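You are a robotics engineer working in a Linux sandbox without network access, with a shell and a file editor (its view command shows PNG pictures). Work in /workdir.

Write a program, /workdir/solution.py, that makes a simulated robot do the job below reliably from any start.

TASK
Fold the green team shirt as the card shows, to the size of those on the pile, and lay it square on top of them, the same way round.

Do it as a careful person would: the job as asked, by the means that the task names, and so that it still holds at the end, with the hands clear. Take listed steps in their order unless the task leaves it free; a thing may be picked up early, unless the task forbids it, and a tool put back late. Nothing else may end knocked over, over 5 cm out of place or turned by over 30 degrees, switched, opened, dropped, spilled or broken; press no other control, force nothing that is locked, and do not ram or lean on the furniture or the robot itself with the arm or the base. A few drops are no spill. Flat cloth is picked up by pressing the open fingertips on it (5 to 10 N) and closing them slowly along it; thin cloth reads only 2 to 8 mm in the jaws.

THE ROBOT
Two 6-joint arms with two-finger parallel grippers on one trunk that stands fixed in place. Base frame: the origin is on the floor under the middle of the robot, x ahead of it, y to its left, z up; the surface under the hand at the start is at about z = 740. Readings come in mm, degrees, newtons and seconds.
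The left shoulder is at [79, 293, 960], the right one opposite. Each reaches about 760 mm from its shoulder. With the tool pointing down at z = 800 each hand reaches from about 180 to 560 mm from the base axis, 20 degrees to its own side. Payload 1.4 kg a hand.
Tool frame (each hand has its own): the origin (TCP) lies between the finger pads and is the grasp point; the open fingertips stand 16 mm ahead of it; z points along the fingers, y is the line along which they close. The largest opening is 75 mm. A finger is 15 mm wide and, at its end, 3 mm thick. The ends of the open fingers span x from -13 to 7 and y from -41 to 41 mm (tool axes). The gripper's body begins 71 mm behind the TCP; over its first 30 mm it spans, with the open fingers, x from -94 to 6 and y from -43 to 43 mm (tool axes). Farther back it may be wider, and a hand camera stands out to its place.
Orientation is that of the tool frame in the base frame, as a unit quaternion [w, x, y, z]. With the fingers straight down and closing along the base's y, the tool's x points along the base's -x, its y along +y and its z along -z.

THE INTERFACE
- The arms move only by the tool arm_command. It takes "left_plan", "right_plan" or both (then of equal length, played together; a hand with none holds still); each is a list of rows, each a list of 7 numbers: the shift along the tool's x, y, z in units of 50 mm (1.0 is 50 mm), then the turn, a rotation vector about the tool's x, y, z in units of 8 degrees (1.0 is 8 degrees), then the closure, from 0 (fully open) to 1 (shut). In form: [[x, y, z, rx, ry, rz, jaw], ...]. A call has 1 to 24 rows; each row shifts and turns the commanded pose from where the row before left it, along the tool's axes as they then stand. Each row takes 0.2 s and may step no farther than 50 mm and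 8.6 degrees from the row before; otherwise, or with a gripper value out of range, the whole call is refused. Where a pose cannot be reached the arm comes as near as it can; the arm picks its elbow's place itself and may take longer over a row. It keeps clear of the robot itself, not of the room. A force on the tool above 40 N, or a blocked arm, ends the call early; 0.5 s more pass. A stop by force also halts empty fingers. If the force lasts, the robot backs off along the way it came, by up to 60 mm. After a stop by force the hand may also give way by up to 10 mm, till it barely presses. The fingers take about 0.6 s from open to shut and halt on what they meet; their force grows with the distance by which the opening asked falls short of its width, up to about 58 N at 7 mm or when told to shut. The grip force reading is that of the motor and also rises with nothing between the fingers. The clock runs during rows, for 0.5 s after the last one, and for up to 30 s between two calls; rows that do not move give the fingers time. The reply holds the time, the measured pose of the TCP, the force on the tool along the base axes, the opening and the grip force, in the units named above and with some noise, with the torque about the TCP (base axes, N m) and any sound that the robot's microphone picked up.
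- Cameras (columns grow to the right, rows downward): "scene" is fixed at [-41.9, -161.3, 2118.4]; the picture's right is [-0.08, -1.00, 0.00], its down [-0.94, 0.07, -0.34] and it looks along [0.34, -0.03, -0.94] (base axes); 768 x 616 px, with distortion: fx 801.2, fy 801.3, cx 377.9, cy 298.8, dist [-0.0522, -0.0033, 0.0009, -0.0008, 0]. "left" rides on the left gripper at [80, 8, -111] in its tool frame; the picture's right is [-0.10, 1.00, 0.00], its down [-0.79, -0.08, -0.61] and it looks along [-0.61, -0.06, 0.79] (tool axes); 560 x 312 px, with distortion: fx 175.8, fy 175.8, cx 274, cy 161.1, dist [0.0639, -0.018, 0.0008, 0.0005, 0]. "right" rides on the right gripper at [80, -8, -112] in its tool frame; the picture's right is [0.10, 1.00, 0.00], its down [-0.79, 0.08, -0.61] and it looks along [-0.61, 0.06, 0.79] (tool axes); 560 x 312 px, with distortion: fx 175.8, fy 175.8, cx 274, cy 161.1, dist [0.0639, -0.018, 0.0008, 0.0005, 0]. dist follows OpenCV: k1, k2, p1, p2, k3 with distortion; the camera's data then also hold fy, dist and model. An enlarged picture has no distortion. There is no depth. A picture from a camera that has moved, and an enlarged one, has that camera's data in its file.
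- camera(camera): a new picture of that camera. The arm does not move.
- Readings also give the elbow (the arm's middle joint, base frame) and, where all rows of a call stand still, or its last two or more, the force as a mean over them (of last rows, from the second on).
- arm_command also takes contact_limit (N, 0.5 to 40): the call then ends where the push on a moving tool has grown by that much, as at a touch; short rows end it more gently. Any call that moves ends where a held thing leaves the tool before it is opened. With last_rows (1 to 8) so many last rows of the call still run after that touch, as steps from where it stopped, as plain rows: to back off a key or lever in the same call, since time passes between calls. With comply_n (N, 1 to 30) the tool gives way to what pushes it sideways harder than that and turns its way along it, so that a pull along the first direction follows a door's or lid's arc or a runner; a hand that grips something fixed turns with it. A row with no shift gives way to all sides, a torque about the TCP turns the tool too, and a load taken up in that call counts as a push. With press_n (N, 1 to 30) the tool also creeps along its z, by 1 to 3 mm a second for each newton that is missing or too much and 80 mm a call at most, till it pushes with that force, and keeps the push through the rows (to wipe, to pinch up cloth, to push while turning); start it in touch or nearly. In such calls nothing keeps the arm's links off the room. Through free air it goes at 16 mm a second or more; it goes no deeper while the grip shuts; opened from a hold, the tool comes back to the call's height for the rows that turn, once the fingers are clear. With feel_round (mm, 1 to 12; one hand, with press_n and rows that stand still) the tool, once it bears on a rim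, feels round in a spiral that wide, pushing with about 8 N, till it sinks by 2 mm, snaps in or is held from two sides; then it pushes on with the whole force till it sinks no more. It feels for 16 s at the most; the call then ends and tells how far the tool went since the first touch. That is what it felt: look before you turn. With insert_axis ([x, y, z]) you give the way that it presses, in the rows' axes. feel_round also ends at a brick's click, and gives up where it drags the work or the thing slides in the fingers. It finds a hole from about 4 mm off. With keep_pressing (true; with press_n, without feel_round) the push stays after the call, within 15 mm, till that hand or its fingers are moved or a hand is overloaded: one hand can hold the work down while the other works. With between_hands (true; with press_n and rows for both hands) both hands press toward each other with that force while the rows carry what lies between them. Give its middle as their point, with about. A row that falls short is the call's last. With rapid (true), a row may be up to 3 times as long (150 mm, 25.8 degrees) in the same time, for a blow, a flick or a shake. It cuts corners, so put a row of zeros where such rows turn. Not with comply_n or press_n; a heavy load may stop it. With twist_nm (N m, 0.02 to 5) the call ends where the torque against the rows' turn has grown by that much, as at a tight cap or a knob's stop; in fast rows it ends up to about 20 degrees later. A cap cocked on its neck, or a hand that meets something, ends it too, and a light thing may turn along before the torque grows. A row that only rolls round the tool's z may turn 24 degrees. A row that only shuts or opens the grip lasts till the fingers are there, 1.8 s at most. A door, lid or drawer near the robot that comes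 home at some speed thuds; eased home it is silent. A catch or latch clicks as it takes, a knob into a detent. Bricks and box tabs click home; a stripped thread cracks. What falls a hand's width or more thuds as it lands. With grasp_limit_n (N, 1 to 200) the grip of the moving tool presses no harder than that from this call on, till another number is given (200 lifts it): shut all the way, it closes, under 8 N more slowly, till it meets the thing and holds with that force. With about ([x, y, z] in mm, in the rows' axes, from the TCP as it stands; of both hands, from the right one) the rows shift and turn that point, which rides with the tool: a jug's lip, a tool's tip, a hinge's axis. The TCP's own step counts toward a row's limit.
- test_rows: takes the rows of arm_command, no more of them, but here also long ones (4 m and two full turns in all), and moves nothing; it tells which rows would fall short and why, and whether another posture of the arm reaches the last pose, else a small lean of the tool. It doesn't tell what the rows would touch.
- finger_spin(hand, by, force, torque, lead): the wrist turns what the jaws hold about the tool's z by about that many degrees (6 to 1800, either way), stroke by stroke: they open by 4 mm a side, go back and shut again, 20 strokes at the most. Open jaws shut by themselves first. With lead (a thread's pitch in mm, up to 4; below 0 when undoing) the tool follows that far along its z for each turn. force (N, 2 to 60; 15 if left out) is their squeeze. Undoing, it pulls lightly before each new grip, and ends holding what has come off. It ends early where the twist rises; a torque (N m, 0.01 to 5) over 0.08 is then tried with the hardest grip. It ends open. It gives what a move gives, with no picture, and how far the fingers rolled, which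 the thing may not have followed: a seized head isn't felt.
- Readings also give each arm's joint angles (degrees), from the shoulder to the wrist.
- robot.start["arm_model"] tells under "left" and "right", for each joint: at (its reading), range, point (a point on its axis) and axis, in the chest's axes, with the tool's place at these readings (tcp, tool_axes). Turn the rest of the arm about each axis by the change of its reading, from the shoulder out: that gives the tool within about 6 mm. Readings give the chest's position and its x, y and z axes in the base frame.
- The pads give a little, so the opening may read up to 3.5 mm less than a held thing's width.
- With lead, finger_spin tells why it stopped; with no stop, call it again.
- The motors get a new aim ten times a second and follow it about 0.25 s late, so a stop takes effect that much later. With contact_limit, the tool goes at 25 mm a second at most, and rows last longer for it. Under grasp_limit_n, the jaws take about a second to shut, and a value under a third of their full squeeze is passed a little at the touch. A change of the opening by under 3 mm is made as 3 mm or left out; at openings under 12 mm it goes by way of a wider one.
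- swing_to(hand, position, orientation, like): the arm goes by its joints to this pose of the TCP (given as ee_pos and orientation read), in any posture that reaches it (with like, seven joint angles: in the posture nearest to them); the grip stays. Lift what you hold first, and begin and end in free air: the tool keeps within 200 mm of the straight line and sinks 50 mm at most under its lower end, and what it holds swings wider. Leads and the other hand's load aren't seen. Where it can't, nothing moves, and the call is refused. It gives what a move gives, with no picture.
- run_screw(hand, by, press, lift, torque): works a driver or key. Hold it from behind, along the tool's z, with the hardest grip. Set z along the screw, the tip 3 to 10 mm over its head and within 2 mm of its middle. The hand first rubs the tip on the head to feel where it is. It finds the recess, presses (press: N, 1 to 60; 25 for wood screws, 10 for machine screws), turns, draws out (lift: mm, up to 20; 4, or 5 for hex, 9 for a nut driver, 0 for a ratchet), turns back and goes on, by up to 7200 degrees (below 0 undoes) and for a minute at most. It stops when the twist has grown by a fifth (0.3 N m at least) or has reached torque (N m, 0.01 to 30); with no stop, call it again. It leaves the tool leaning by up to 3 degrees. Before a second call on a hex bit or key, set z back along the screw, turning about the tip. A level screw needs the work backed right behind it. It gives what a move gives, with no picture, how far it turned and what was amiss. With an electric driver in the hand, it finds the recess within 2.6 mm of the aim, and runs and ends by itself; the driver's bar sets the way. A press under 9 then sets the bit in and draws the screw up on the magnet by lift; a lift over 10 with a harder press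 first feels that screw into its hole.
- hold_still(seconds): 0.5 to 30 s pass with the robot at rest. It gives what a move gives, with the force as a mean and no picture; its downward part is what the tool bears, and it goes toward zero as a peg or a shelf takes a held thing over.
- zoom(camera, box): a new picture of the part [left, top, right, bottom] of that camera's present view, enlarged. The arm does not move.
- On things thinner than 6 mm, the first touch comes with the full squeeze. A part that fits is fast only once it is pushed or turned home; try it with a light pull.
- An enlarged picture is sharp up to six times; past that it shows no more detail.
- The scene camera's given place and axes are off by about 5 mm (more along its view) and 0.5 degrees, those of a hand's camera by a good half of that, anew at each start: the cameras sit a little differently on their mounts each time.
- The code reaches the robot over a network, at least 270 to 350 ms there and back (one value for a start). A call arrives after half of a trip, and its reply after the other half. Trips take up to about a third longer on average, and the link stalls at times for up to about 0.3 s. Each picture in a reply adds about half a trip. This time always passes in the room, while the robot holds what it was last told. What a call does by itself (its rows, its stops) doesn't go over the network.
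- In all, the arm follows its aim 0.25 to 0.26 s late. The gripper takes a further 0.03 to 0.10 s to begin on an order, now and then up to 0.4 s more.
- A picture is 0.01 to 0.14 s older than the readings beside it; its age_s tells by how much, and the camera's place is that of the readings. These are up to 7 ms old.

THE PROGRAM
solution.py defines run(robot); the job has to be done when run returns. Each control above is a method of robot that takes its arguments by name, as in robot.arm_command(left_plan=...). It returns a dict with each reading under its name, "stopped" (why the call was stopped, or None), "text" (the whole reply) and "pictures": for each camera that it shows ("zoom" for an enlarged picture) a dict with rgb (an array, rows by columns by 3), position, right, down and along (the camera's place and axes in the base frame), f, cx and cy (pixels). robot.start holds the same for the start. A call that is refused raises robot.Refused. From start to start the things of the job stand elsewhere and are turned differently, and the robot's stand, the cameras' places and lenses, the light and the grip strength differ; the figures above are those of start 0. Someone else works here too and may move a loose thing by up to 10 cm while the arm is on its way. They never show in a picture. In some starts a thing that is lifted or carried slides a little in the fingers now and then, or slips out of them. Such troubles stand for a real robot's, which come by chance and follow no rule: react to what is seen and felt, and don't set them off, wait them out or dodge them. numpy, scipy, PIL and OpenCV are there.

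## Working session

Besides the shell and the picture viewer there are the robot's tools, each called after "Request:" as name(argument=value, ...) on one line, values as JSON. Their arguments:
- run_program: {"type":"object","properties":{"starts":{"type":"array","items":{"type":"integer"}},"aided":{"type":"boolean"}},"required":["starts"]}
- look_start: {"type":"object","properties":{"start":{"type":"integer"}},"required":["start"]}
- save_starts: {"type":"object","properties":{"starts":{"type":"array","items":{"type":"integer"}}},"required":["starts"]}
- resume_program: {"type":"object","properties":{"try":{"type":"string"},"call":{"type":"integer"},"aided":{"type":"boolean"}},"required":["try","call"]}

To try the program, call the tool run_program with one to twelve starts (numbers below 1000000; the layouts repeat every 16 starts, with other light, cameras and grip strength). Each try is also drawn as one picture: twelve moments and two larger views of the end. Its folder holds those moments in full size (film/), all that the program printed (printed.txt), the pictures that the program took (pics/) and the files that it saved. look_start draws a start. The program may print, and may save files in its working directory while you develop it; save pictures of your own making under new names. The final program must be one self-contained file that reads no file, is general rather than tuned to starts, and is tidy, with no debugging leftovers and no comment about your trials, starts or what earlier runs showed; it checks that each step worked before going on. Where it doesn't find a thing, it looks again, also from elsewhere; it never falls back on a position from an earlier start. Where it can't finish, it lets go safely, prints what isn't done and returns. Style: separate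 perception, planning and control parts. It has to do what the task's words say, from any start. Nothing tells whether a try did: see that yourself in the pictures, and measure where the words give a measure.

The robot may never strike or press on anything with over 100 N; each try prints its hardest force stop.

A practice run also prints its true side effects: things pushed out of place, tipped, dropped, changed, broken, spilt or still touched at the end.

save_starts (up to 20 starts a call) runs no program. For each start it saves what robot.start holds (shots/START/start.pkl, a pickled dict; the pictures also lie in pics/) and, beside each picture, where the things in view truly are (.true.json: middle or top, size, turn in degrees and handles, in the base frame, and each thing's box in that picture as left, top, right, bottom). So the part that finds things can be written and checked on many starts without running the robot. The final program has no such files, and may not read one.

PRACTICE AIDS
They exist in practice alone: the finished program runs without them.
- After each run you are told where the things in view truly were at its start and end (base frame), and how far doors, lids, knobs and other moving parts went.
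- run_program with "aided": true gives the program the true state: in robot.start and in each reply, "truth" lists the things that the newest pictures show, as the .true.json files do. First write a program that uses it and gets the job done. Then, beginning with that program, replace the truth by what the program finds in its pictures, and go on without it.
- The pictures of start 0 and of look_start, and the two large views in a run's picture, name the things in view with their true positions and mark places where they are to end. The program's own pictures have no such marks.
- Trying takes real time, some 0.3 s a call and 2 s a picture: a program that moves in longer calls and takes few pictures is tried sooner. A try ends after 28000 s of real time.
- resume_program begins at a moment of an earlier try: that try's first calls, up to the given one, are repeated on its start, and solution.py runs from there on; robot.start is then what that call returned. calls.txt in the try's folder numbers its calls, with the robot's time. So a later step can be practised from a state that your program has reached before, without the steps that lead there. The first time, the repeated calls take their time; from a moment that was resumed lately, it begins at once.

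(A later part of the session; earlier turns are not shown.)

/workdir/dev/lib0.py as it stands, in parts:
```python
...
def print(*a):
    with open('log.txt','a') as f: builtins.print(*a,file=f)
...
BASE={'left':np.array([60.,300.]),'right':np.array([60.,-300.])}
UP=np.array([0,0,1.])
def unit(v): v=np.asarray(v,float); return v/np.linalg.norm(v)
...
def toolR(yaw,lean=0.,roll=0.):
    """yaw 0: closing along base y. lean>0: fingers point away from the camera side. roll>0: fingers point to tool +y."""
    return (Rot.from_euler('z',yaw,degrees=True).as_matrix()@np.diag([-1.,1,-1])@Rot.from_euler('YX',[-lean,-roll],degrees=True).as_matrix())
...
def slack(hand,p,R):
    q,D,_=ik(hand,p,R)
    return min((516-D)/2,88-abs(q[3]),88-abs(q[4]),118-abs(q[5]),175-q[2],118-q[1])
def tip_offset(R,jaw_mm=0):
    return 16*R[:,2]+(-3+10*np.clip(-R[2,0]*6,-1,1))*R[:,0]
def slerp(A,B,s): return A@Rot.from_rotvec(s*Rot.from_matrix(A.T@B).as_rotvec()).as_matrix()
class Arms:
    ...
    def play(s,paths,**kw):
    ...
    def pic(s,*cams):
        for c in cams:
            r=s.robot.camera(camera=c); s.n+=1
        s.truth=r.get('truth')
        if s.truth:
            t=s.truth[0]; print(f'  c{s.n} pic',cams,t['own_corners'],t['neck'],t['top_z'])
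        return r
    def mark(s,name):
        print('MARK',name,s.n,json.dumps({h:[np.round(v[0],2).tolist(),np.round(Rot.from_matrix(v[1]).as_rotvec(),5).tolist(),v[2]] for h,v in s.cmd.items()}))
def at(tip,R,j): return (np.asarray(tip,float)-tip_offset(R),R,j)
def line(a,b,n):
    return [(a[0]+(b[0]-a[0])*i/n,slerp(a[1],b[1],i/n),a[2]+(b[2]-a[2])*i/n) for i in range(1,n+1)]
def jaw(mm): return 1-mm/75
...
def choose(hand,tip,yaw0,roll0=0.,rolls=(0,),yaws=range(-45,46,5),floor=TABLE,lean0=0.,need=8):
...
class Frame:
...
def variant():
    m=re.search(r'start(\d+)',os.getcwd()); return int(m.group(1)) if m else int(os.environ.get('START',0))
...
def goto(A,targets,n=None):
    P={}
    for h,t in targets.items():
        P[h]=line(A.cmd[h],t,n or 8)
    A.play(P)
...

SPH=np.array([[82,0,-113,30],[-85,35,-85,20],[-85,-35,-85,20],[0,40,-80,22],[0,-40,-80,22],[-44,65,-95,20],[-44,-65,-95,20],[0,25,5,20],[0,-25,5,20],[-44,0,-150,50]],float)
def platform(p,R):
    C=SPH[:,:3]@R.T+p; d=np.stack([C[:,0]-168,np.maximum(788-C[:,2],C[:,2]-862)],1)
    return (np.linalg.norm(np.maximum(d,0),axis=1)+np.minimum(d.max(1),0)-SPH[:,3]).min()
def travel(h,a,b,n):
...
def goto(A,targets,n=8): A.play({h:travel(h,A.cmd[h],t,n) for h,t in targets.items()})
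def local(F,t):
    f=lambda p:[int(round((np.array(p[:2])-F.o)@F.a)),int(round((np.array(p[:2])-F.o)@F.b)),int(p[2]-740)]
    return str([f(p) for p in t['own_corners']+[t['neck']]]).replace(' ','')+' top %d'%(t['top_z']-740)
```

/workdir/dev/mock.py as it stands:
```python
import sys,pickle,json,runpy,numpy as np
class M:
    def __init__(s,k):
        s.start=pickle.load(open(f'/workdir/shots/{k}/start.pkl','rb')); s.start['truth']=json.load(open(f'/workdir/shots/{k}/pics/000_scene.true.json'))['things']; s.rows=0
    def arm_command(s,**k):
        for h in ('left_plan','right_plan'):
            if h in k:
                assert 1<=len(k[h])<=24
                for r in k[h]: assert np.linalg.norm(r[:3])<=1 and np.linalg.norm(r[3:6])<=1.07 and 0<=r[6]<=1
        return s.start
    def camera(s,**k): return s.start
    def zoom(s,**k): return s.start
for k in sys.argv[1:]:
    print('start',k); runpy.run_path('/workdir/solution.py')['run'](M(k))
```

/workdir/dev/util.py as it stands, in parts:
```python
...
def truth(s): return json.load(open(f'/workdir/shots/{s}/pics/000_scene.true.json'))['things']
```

View /tmp/a.png

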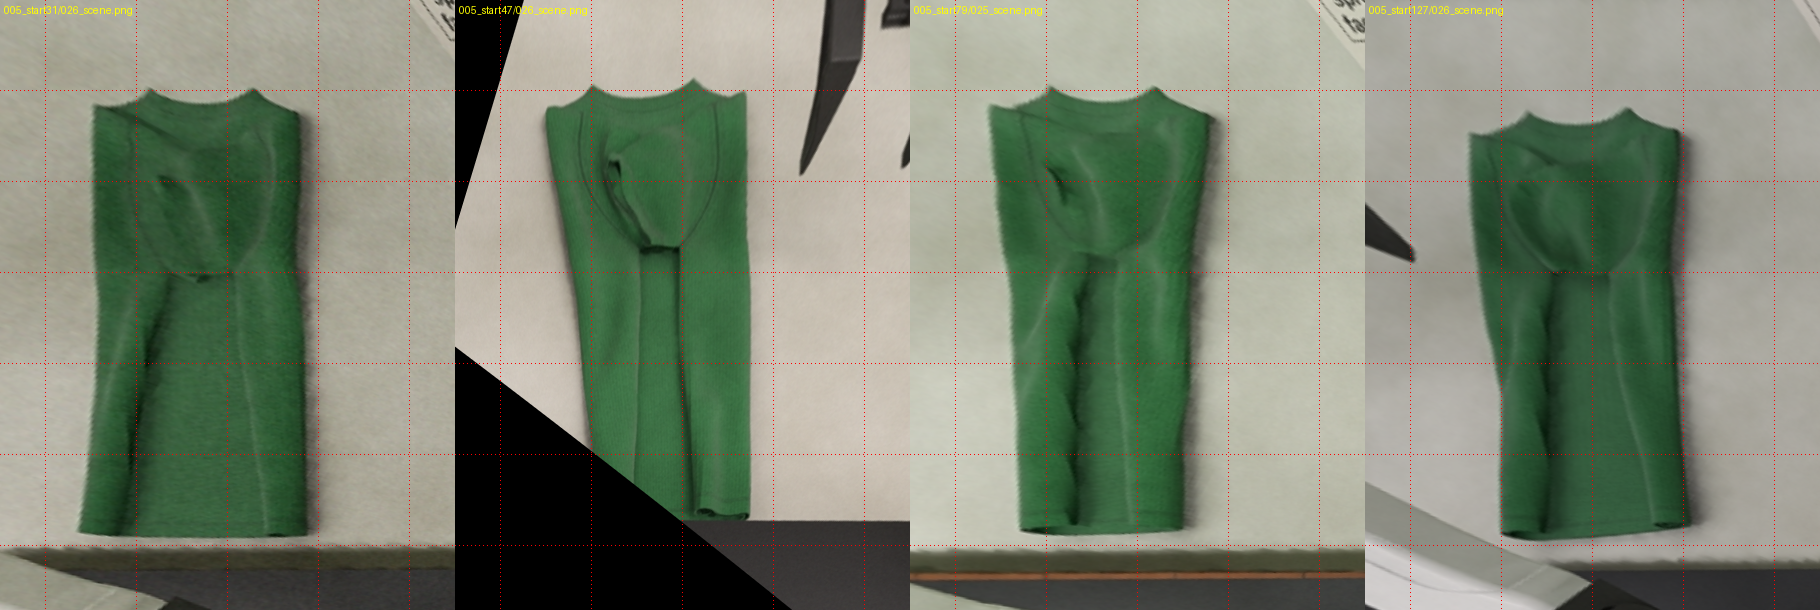

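```bash
cd /workdir/dev; cat > /tmp/l.py <<'E'
import sys; sys.path.insert(0,'/workdir/dev')
from lib0 import *; from util import *
import builtins; print=builtins.print
print(json.dumps(truth(15))[:2500])
for k in range(16):
    T=truth(k); F=Frame(T[0]); P=[t for t in T if 'fold' in t['name'] or 'pile' in t['name']]
    P=sorted(P,key=lambda t:t.get('middle',t.get('top'))[2]); t=P[-1]; c=np.array(t['middle'][:2]); yaw=(t['turn']+90+180)%360-180 if 'turn' in t else 0
    a=np.array([np.cos(np.radians(yaw)),np.sin(np.radians(yaw))]); n=c-122*a-BASE['right']; f=c+122*a-BASE['right']
    print(k,np.round(F.o),round(F.yaw),'pile',c,round(yaw),'near r',round(np.linalg.norm(n)),'az',round(np.degrees(np.arctan2(n[1],n[0]))),'x',round(n[0]+60),'rel',round(yaw-np.degrees(np.arctan2(n[1],n[0]))),'far r',round(np.linalg.norm(f)),'rel',round(yaw-np.degrees(np.arctan2(f[1],f[0]))))
E
python3 /tmp/l.py
```

```text
[{"name": "green team shirt", "centre": [461.0, 25.0, 742.0], "corners": [[199.0, 205.0, 743.0], [203.0, -160.0, 742.0], [591.0, -248.0, 743.0], [585.0, 301.0, 743.0]], "top_z": 747.0, "own_corners": [[203.0, -160.0, 742.0], [199.0, 205.0, 743.0], [585.0, 301.0, 743.0], [591.0, -248.0, 743.0]], "lies_open": 1.0, "neck": [685.0, 27.0, 742.0], "box": [-25, 113, 311, 405]}, {"name": "folded team shirt", "centre": [361.0, -452.0, 792.0], "size": [215.0, 244.0, 21.0], "yaw": -79.0, "tilt": 0, "foot_top_z": [781.0, 802.0], "box": [168, 340, 412, 558]}, {"name": "folded team shirt", "centre": [367.0, -453.0, 771.0], "size": [215.0, 244.0, 21.0], "yaw": -78.0, "tilt": 0, "foot_top_z": [759.0, 783.0], "box": [175, 417, 415, 569]}, {"name": "folded team shirt", "centre": [372.0, -446.0, 750.0], "size": [215.0, 244.0, 21.0], "yaw": -81.0, "tilt": 0, "foot_top_z": [738.0, 762.0], "box":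 [228, 429, 414, 570]}]Traceback (most recent call last):
  File "/tmp/l.py", line 7, in <module>
    P=sorted(P,key=lambda t:t.get('middle',t.get('top'))[2]); t=P[-1]; c=np.array(t['middle'][:2]); yaw=(t['turn']+90+180)%360-180 if 'turn' in t else 0
  File "/tmp/l.py", line 7, in <lambda>
    P=sorted(P,key=lambda t:t.get('middle',t.get('top'))[2]); t=P[-1]; c=np.array(t['middle'][:2]); yaw=(t['turn']+90+180)%360-180 if 'turn' in t else 0
                            ~~~~~~~~~~~~~~~~~~~~~~~~~~~~^^^
TypeError: 'NoneType' object is not subscriptable
```

```bash
cd /workdir/dev; cat > /tmp/l.py <<'E'
import sys; sys.path.insert(0,'/workdir/dev')
from lib0 import *; from util import *
import builtins; print=builtins.print
for k in range(16):
    T=truth(k); F=Frame(T[0]); P=[t for t in T if 'folded' in t['name']]
    P=sorted(P,key=lambda t:t['centre'][2]); t=P[-1]; c=np.array(t['centre'][:2]); yaw=(t['yaw']+90+180)%360-180
    a=np.array([np.cos(np.radians(yaw)),np.sin(np.radians(yaw))]); n=c-122*a-BASE['right']; f=c+122*a-BASE['right']
    print(k,np.round(F.o),round(F.yaw),'pile',c,round(yaw),'near r',round(np.linalg.norm(n)),'az',round(np.degrees(np.arctan2(n[1],n[0]))),'x',round(n[0]+60),'rel',round(yaw-np.degrees(np.arctan2(n[1],n[0]))),'far r',round(np.linalg.norm(f)),'rel',round(yaw-np.degrees(np.arctan2(f[1],f[0]))),[(t['name'][:4],t['centre'][:2],t.get('yaw')) for t in T if 'shirt' not in t['name']])
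E
python3 /tmp/l.py
```

```text
0 [240.  64.] 0 pile [ 334. -324.] -13 near r 155 az 1 x 215 rel -14 far r 396 rel -6 []
1 [258. 136.] -1 pile [ 454. -311.] 3 near r 273 az -4 x 332 rel 7 far r 516 rel 4 []
2 [194. -13.] -5 pile [ 411. -517.] 21 near r 352 az -48 x 297 rel 69 far r 496 rel 41 []
3 [238.  56.] 3 pile [ 461. -420.] -12 near r 297 az -19 x 342 rel 7 far r 540 rel 4 []
4 [224.  10.] 12 pile [ 355. -439.] -29 near r 205 az -23 x 248 rel -6 far r 448 rel -3 []
5 [196. 125.] 4 pile [ 323. -308.] -10 near r 143 az 5 x 203 rel -15 far r 384 rel -6 []
6 [224.  58.] -6 pile [ 406. -473.] -1 near r 282 az -37 x 284 rel 36 far r 500 rel 20 []
7 [204. 213.] -11 pile [ 320. -271.] -11 near r 150 az 20 x 200 rel -31 far r 380 rel -12 []
8 [280.  56.] 3 pile [ 434. -356.] -22 near r 261 az -2 x 321 rel -20 far r 498 rel -10 []
9 [285. 206.] -11 pile [ 418. -345.] 1 near r 241 az -11 x 296 rel 12 far r 482 rel 6 []
10 [268.  -3.] 15 pile [ 361. -353.] 2 near r 188 az -18 x 239 rel 20 far r 426 rel 9 []
11 [200. -66.] 0 pile [ 393. -559.] 28 near r 388 az -55 x 285 rel 83 far r 485 rel 53 []
12 [272.  15.] 1 pile [ 331. -337.] -2 near r 153 az -12 x 209 rel 10 far r 395 rel 4 []
13 [230.  26.] 6 pile [ 319. -358.] -13 near r 143 az -12 x 200 rel -1 far r 387 rel 0 [('fold', [630.0, -499.0], -89.0)]
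14 [274. 127.] 9 pile [ 439. -268.] -6 near r 262 az 10 x 318 rel -16 far r 501 rel -8 []
15 [201.  22.] 1 pile [ 361. -452.] 11 near r 252 az -44 x 241 rel 55 far r 440 rel 28 []
```

```bash
cd /workdir/dev; cat > e4.py <<'E'
def sleeve(A,F,h,side,a=45,g=26,op=46,du=12,hk=0.4,over=12,z1=18,press=12,sweep=35):
    u,v=np.array([383,277])+a*np.array([-.84,-.54])-g*np.array([-.54,.84])
    u1,v1=u+du,216-v-over
    o0,c0=choose(h,F.P(u,side*(v+op/2),0),F.yaw+side*25)
    o1,c1=choose(h,F.P(u1,side*(v1-sweep-10),z1),2*F.yaw-o0[0],roll0=side*25,rolls=range(-60,61,10),need=5)
    R0,R1=toolR(*o0),toolR(*o1); print(h,np.round(o0),round(c0,1),np.round(o1),round(c1,1))
    out=side*R0[:,1]
    def pin(z,o): return at(F.P(u,side*v,z)+out*o/2,R0,jaw(o))
    hi=pin(70,op); A.play({h:travel(h,A.cmd[h],hi,8)+line(hi,pin(15,op),3)})
    A.play({h:line(pin(15,op),pin(-press,op),3)+[pin(-press,op)]*1+line(pin(-press,op),pin(-press,0),6)+[pin(-press,0)]*2})
    p0=F.P(u,side*v,8); b=F.P(u1,side*v1,z1); d=np.linalg.norm(p0-b)/2
    def arc(s):
        al=np.pi*s; return at(p0+(b-p0)*(1-np.cos(al))/2+(UP*hk*d)*np.sin(al),slerp(R0,R1,s),1.)
    N=18
    A.play({h:[arc(i/N) for i in range(N+1)]})
    e=arc(1); fw=np.array([*(-side*F.b),0]); lead=-side*R1[:,1]
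    o=(e[0]+lead*15+UP*max(0,-lead[2]*30),R1,jaw(30)); w=(o[0]+fw*sweep,R1,o[2]); P=line(e,o,3)+[o]+line(o,w,4)
    up=(w[0]+[-20,0,50],R1,w[2]); ins=at(F.P(200,side*150,190),toolR(F.yaw,8),0.)
    A.play({h:P+travel(h,w,up,3)+travel(h,up,ins,6)}); A.pic(h,'scene'); builtins.print(h,local(F,A.truth[0]))
PARK={'left':(np.array([300,480,980.]),toolR(20,10),0.),'right':(np.array([300,-480,980.]),toolR(-20,10),0.)}
SIDE={'left':1,'right':-1}
def hem(A,F,g=32,op=48,vv=68,lean=25,press=12,xf=300,H=215,hk=1.0,z1=35,sweep=30,uend=472,roll1=0):
    t=A.truth[0]; oc=np.array(t['own_corners'])[:,:2]; u0=((oc[0]+oc[1])/2-F.o)@F.a-10; v0=(np.array(t['neck'][:2])-F.o)@F.b
    Rr=lambda h,roll=0,ln=lean: toolR(F.yaw-SIDE[h]*90,ln,SIDE[h]*roll)
    def both(f): return {h:f(h) for h in SIDE}
    pin=lambda h,z,o: at(F.P(u0+g-o/2,v0+SIDE[h]*vv,z),Rr(h),jaw(o))
    print('hem u0',u0,[ (round(platform(*pin(h,-press,op)[:2])),round(slack(h,*pin(h,0,op)[:2]))) for h in SIDE])
    hi=lambda h: at(F.P(u0+g+30,v0+SIDE[h]*vv,110),Rr(h),jaw(op))
    A.play(both(lambda h:travel(h,A.cmd[h],hi(h),12)+line(hi(h),pin(h,35,op),4))); A.pic('left','right')
    A.play(both(lambda h:line(pin(h,35,op),pin(h,-press,op),4)+[pin(h,-press,op)]+line(pin(h,-press,op),pin(h,-press,0),6)+[pin(h,-press,0)]*2))
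    builtins.print('hem op',A.r['left_opening'],A.r['right_opening'])
    uf=(xf-F.o[0])/F.a[0]
    q=lambda h,u,z,roll=0: at(F.P(u,v0+SIDE[h]*vv,z),Rr(h,roll),1.)
    A.play(both(lambda h:[q(h,u0+g,8)]+line(q(h,u0+g,8),q(h,uf,H),12))); A.pic('scene','right'); builtins.print('lifted',local(F,A.truth[0]))
    un=(np.array(A.truth[0]['neck'][:2])-F.o)@F.a; ue=un-483+uend-g
    N=14; arc=lambda h,s: q(h,uf+(ue-uf)*np.sin(s*np.pi/2),z1+(H-z1)*np.cos(s*np.pi/2)**(1/hk) if s<1 else z1,roll1*s)
    print('hem end slack',[round(slack(h,*q(h,ue+15+sweep,z1,roll1)[:2])) for h in SIDE],[round(min(slack(h,*arc(h,i/N)[:2]) for i in range(N+1))) for h in SIDE])
    A.play(both(lambda h:[arc(h,i/N) for i in range(1,N+1)])); A.pic('scene'); builtins.print('laid',local(F,A.truth[0]))
    o=lambda h,d,z: (*q(h,ue+15+d,z,roll1)[:2],jaw(30))
    A.play(both(lambda h:line(arc(h,1),o(h,0,z1),3)+[o(h,0,z1)]+line(o(h,0,z1),o(h,sweep,z1),3)+line(o(h,sweep,z1),o(h,0,z1+60),3)+line(o(h,0,z1+60),at(F.P(uf+60,v0+SIDE[h]*130,190),Rr(h,0,10),0.),6)))
    A.pic('scene','left','right'); builtins.print('hem done',local(F,A.truth[0]),A.truth[0]['corners'])
    return uf,v0
def transfer(A,F,pile,g=35,op=50,press=12,over=30,z1=25,hk=1.0,sweep=25):
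    h='right'; t=A.truth[0]; n=np.array(t['neck'][:2])-F.o; uf=min((np.array(t['corners'])[:,:2]-F.o)@F.a); v0=n@F.b; L=n@F.a+15-uf; print('packet',uf,L)
    R=toolR(F.yaw+90,10); pin=lambda z,o: at(F.P(uf+g-o/2,v0,z),R,jaw(o))
    A.play({'left':travel('left',A.cmd['left'],PARK['left'],8)})
    A.play({h:travel(h,A.cmd[h],pin(90,op),8)+line(pin(90,op),pin(45,op),2)}); A.pic(h)
    A.play({h:line(pin(45,op),pin(-press,op),4)+[pin(-press,op)]+line(pin(-press,op),pin(-press,0),6)+[pin(-press,0)]*2}); builtins.print('fold op',A.r['right_opening'])
    top=at(F.P(uf+90,v0,330),R,1.)
    A.play({h:[pin(8,0)]+travel(h,pin(8,0),top,14)}); A.pic('scene',h); builtins.print('up',local(F,A.truth[0]))
    yaw=(pile['yaw']+90+180)%360-180; a=np.array([np.cos(np.radians(yaw)),np.sin(np.radians(yaw)),0]); c=np.array([*pile['centre'][:2],802.])
    Rr=lambda roll: toolR(yaw-90,0,roll)
    far=c+a*(122+over)+UP*270
    roll=next(r for r in range(0,70,5) if slack(h,*at(far,Rr(r),1.)[:2])>6 or r==65)
    p0=top[0]+tip_offset(R); mid=np.array([*(BASE[h]+unit(c[:2]-BASE[h])*340),1075.])
    P=[]
    for i in range(1,25):
        s=i/24; P.append(at(p0+(mid-p0)*s,toolR(F.yaw+90+(yaw-180-F.yaw)*s,10*(1-s)),1.))
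    A.play({h:sum([travel(h,x,x,1) for x in P],[])})
    A.play({h:travel(h,A.cmd[h],at(far,Rr(roll),1.),10)+[at(far,Rr(roll),1.)]*3}); A.pic('scene',h); print('roll',roll,'hang',A.truth[0])
    Lh=L-g; e=c+a*(122-Lh)+UP*z1; s0=c+a*(122+over)+UP*(Lh+12)
    N=20; 
    def arc(s):
        p=s0+(e-s0)*s; p[2]=e[2]+(s0[2]-e[2])*(1-s**1.5)**hk if s<1 else e[2]
        return at(p,Rr(roll*(1-s)),1.)
    print('lay slack',[round(slack(h,*arc(i/5)[:2])) for i in range(6)])
    A.play({h:line(A.cmd[h],arc(0),2)+[arc(i/N) for i in range(1,N//2+1)]}); A.pic('scene')
    A.play({h:[arc(i/N) for i in range(N//2+1,N+1)]}); A.pic('scene',h)
    o=lambda d,z: at(e-a*(15+d)+UP*z,Rr(0),jaw(30))
    A.play({h:line(arc(1),o(0,0),3)+[o(0,0)]+line(o(0,0),o(sweep,0),3)+line(o(sweep,0),o(0,80),4)})
    A.play({h:travel(h,A.cmd[h],at(c+UP*200,toolR(yaw,0),0.),12)}); A.pic(h)
    goto(A,{h:(np.array([330,0,1000.]),toolR(20,10),0.)},10); A.pic('scene'); builtins.print('end',A.truth[0])
def run(robot):
    k=variant(); A=Arms(robot); F=Frame(robot.start['truth'][0]); pile=max([t for t in robot.start['truth'] if 'folded' in t['name']],key=lambda t:t['centre'][2])
    goto(A,PARK); n=(k//16)%3
    for h,side in (('left',1),('right',-1)):
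        sleeve(A,F,h,side)
        if side==1: goto(A,{h:PARK[h]})
    A.mark('sides')
    hem(A,F,**[dict(),dict(g=24,op=40,hk=.7),dict(g=42,op=58,sweep=40)][n]); A.mark('hem')
    transfer(A,F,pile,**[dict(),dict(g=25,op=40),dict(g=50,op=65,sweep=40)][n]); A.mark('end')
E
cat lib0.py e4.py > ../solution.py; rm -f log.txt; for k in 15 2 4 13; do START=$k python3 mock.py $k >/dev/null; done; grep -v '^  c\|MARK' log.txt | cut -c1-160
```

```text
left [31.  5.  0.] 0.2 [-34.  35.  20.] 2.1
right [-24.  10.   0.] 0.2 [ 36.  45. -20.] 3.7
hem u0 -10.0 [(-32, 23), (-32, 32)]
hem end slack [-54, -63] [-33, -42]
packet -0.3031893751874639 499.3241083446055
roll 30 hang {'name': 'green team shirt', 'centre': [461.0, 25.0, 742.0], 'corners': [[199.0, 205.0, 743.0], [203.0, -160.0, 742.0], [591.0, -248.0, 743.0], [58
lay slack [-68, -42, -37, -7, 15, 44]
left [20. 15.  0.] 0.4 [-40.  45.  20.] 3.7
right [-30.   0.   0.] 0.0 [ 25.  35. -20.] 2.1
hem u0 -10.0 [(-32, 30), (-47, 22)]
hem end slack [-69, -41] [-48, -21]
packet -0.11215807852582599 498.8044672999977
roll 45 hang {'name': 'green team shirt', 'centre': [453.0, -38.0, 742.0], 'corners': [[177.0, -195.0, 742.0], [553.0, -323.0, 743.0], [606.0, 223.0, 743.0], [2
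lay slack [-67, -52, -29, -16, 10, 36]
left [37.  0.  0.] 0.0 [-18.  35.  10.] 2.6
right [-13.  30.   0.] 1.4 [ 42.  50. -10.] 4.7
hem u0 -10.0 [(-32, 25), (-16, 37)]
hem end slack [-41, -95] [-20, -73]
packet -0.009300568333756531 498.85070020255273
roll 25 hang {'name': 'green team shirt', 'centre': [478.0, 63.0, 742.0], 'corners': [[186.0, 188.0, 743.0], [261.0, -169.0, 742.0], [659.0, -180.0, 743.0], [54
lay slack [-68, -35, -22, -6, -1, 6]
left [31. 10.  0.] 0.2 [-24.  40.  20.] 2.7
right [-19.  25.   0.] 1.0 [ 41.  50. -10.] 5.0
hem u0 -10.0 [(-31, 25), (-17, 39)]
hem end slack [-57, -89] [-36, -67]
packet -0.15804553898836488 499.19575068188317
roll 20 hang {'name': 'green team shirt', 'centre': [489.0, 52.0, 742.0], 'corners': [[212.0, 207.0, 743.0], [249.0, -156.0, 742.0], [643.0, -208.0, 743.0], [58
lay slack [-62, -37, -26, -14, -10, 13]
```

```bash
cd /workdir; python3 - <<'E'
from PIL import Image
a=Image.open('runs/005_start47/pics/026_scene.png').crop((140,40,440,380)).resize((750,850),Image.LANCZOS)
b=Image.open('runs/005_start63/pics/'+sorted(f for f in __import__('os').listdir('runs/005_start63/pics') if 'scene.png' in f)[-1]).crop((0,40,240,312)).resize((750,850),Image.LANCZOS)
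M=Image.new('RGB',(1500,850)); M.paste(a,(0,0)); M.paste(b,(750,0)); M=M.point(lambda v:255*(v/255)**.6); M.save('/tmp/a.png')
E
```

```text
(no output)
```

View /tmp/a.png

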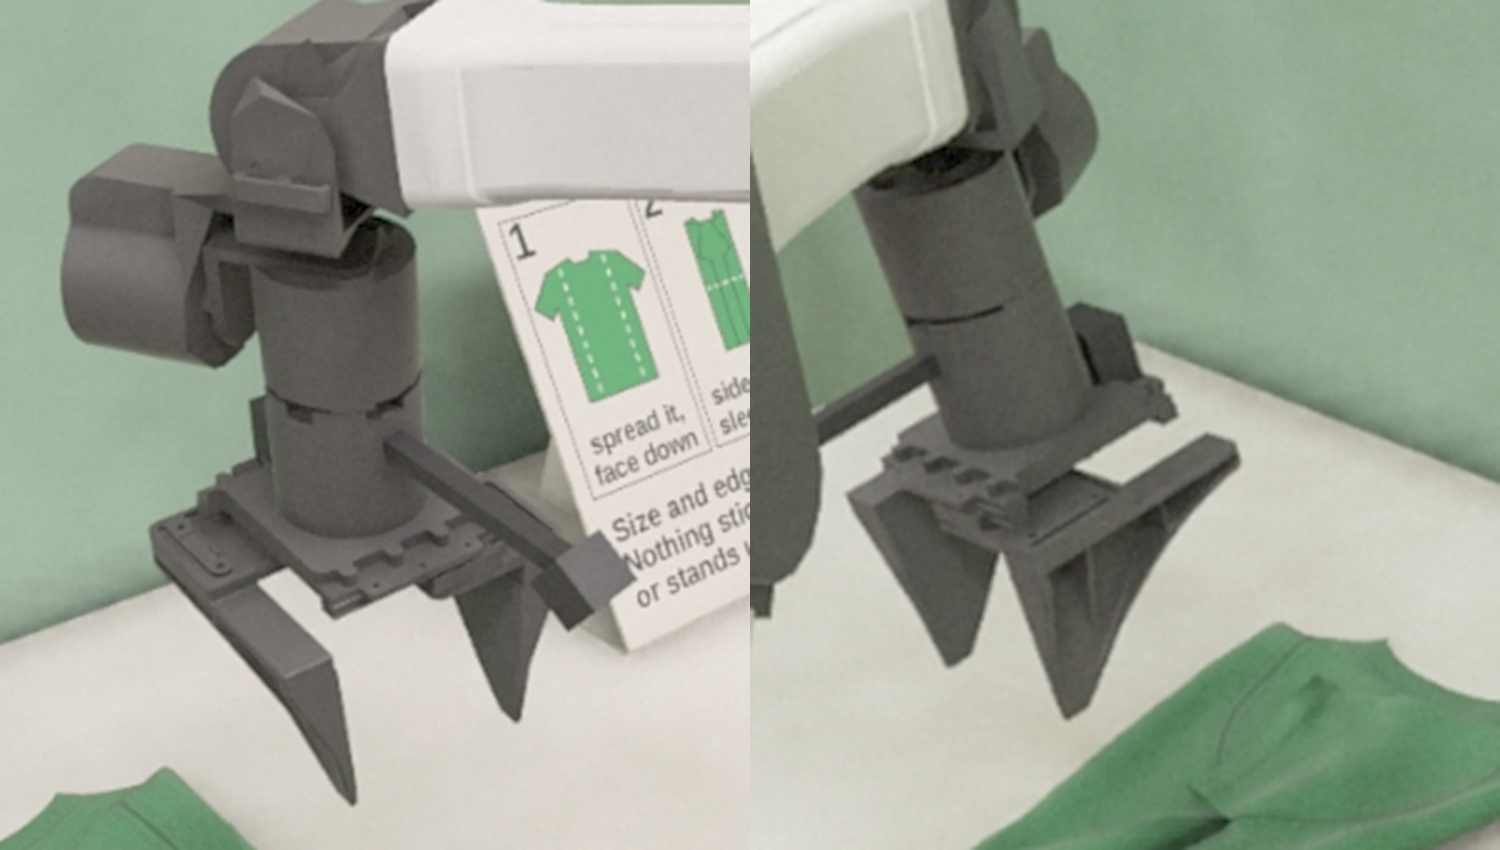

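```bash
cd /workdir/dev; python3 - <<'E'
s=open('lib0.py').read()
s=s.replace("[[82,0,-113,30],[-85,35,-85,20],[-85,-35,-85,20],[0,40,-80,22],[0,-40,-80,22],[-44,65,-95,20],[-44,-65,-95,20],[0,25,5,20],[0,-25,5,20],[-44,0,-150,50]]","[[82,0,-113,25],[-85,35,-85,15],[-85,-35,-85,15],[0,35,-80,15],[0,-35,-80,15],[-44,35,-85,15],[-44,-35,-85,15],[0,25,5,8],[0,-25,5,8],[-44,0,-150,38]]")
open('lib0.py','w').write(s)
s=open('e4.py').read()
s=s.replace("ue=un-483+uend-g","un=uf+255 if 'MOCK' in os.environ else un; ue=un-483+uend-g")
s=s.replace("print('packet',uf,L)","print('packet',uf,L)\n    if 'MOCK' in os.environ: uf,L=90,244")
s=s.replace("    pin=lambda h,z,o: at(F.P(u0+g-o/2,v0+SIDE[h]*vv,z),Rr(h),jaw(o))","    if 'MOCK' in os.environ: u0=10\n    r0=-next(r for r in range(0,30,3) if min(platform(*at(F.P(u0+g-op/2,v0+SIDE[h]*vv,0),Rr(h,-r),0)[:2]) for h in SIDE)>5); print('r0',r0)\n    pin=lambda h,z,o: at(F.P(u0+g-o/2,v0+SIDE[h]*vv,z),Rr(h,r0),jaw(o))")
s=s.replace("[q(h,u0+g,8)]+line(q(h,u0+g,8),","[q(h,u0+g,8,r0)]+line(q(h,u0+g,8,r0),")
open('e4.py','w').write(s)
E
cat lib0.py e4.py > ../solution.py; rm -f log.txt; for k in 15 2 4 13; do MOCK=1 START=$k python3 mock.py $k >/dev/null; done; grep -v '^  c\|MARK\|^left\|^right\|packet' log.txt | cut -c1-60
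```

```text
r0 -3
hem u0 10 [(5, 28), (7, 37)]
hem end slack [8, -1] [27, 18]
roll 30 hang {'name': 'green team shirt', 'centre': [461.0, 
lay slack [25, 23, 24, 28, 34, 43]
r0 -12
hem u0 10 [(19, 44), (5, 33)]
hem end slack [-10, 17] [10, 30]
roll 45 hang {'name': 'green team shirt', 'centre': [453.0, 
lay slack [20, 20, 21, 22, 27, 34]
r0 -3
hem u0 10 [(8, 29), (35, 45)]
hem end slack [29, -22] [33, -1]
roll 25 hang {'name': 'green team shirt', 'centre': [478.0, 
lay slack [25, 24, 27, 31, 32, 33]
r0 0
hem u0 10 [(20, 29), (33, 42)]
hem end slack [18, -13] [30, 7]
roll 20 hang {'name': 'green team shirt', 'centre': [489.0, 
lay slack [21, 21, 24, 28, 34, 28]
```

```bash
cd /workdir/dev; python3 - <<'E'
s=open('e4.py').read()
s=s.replace("xf=300","xf=272")
s=s.replace("q=lambda h,u,z,roll=0: at(F.P(u,v0+SIDE[h]*vv,z),Rr(h,roll),1.)","q=lambda h,u,z,roll=0: at(F.P(u,v0+SIDE[h]*vv,z),Rr(h,roll,lean+12*np.clip((u-uf)/200,0,1)),1.)")
open('e4.py','w').write(s)
E
cat lib0.py e4.py > ../solution.py; rm -f log.txt; for k in 15 2 4 13; do MOCK=1 START=$k python3 mock.py $k >/dev/null; done; grep 'hem' log.txt | cut -c1-60|grep -v MARK
```

```text
hem u0 10 [(5, 28), (7, 37)]
hem end slack [30, 22] [31, 33]
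hem u0 10 [(19, 44), (5, 33)]
hem end slack [12, 40] [31, 33]
hem u0 10 [(8, 29), (35, 45)]
hem end slack [54, -1] [35, 21]
hem u0 10 [(20, 29), (33, 42)]
hem end slack [41, 10] [33, 31]
```

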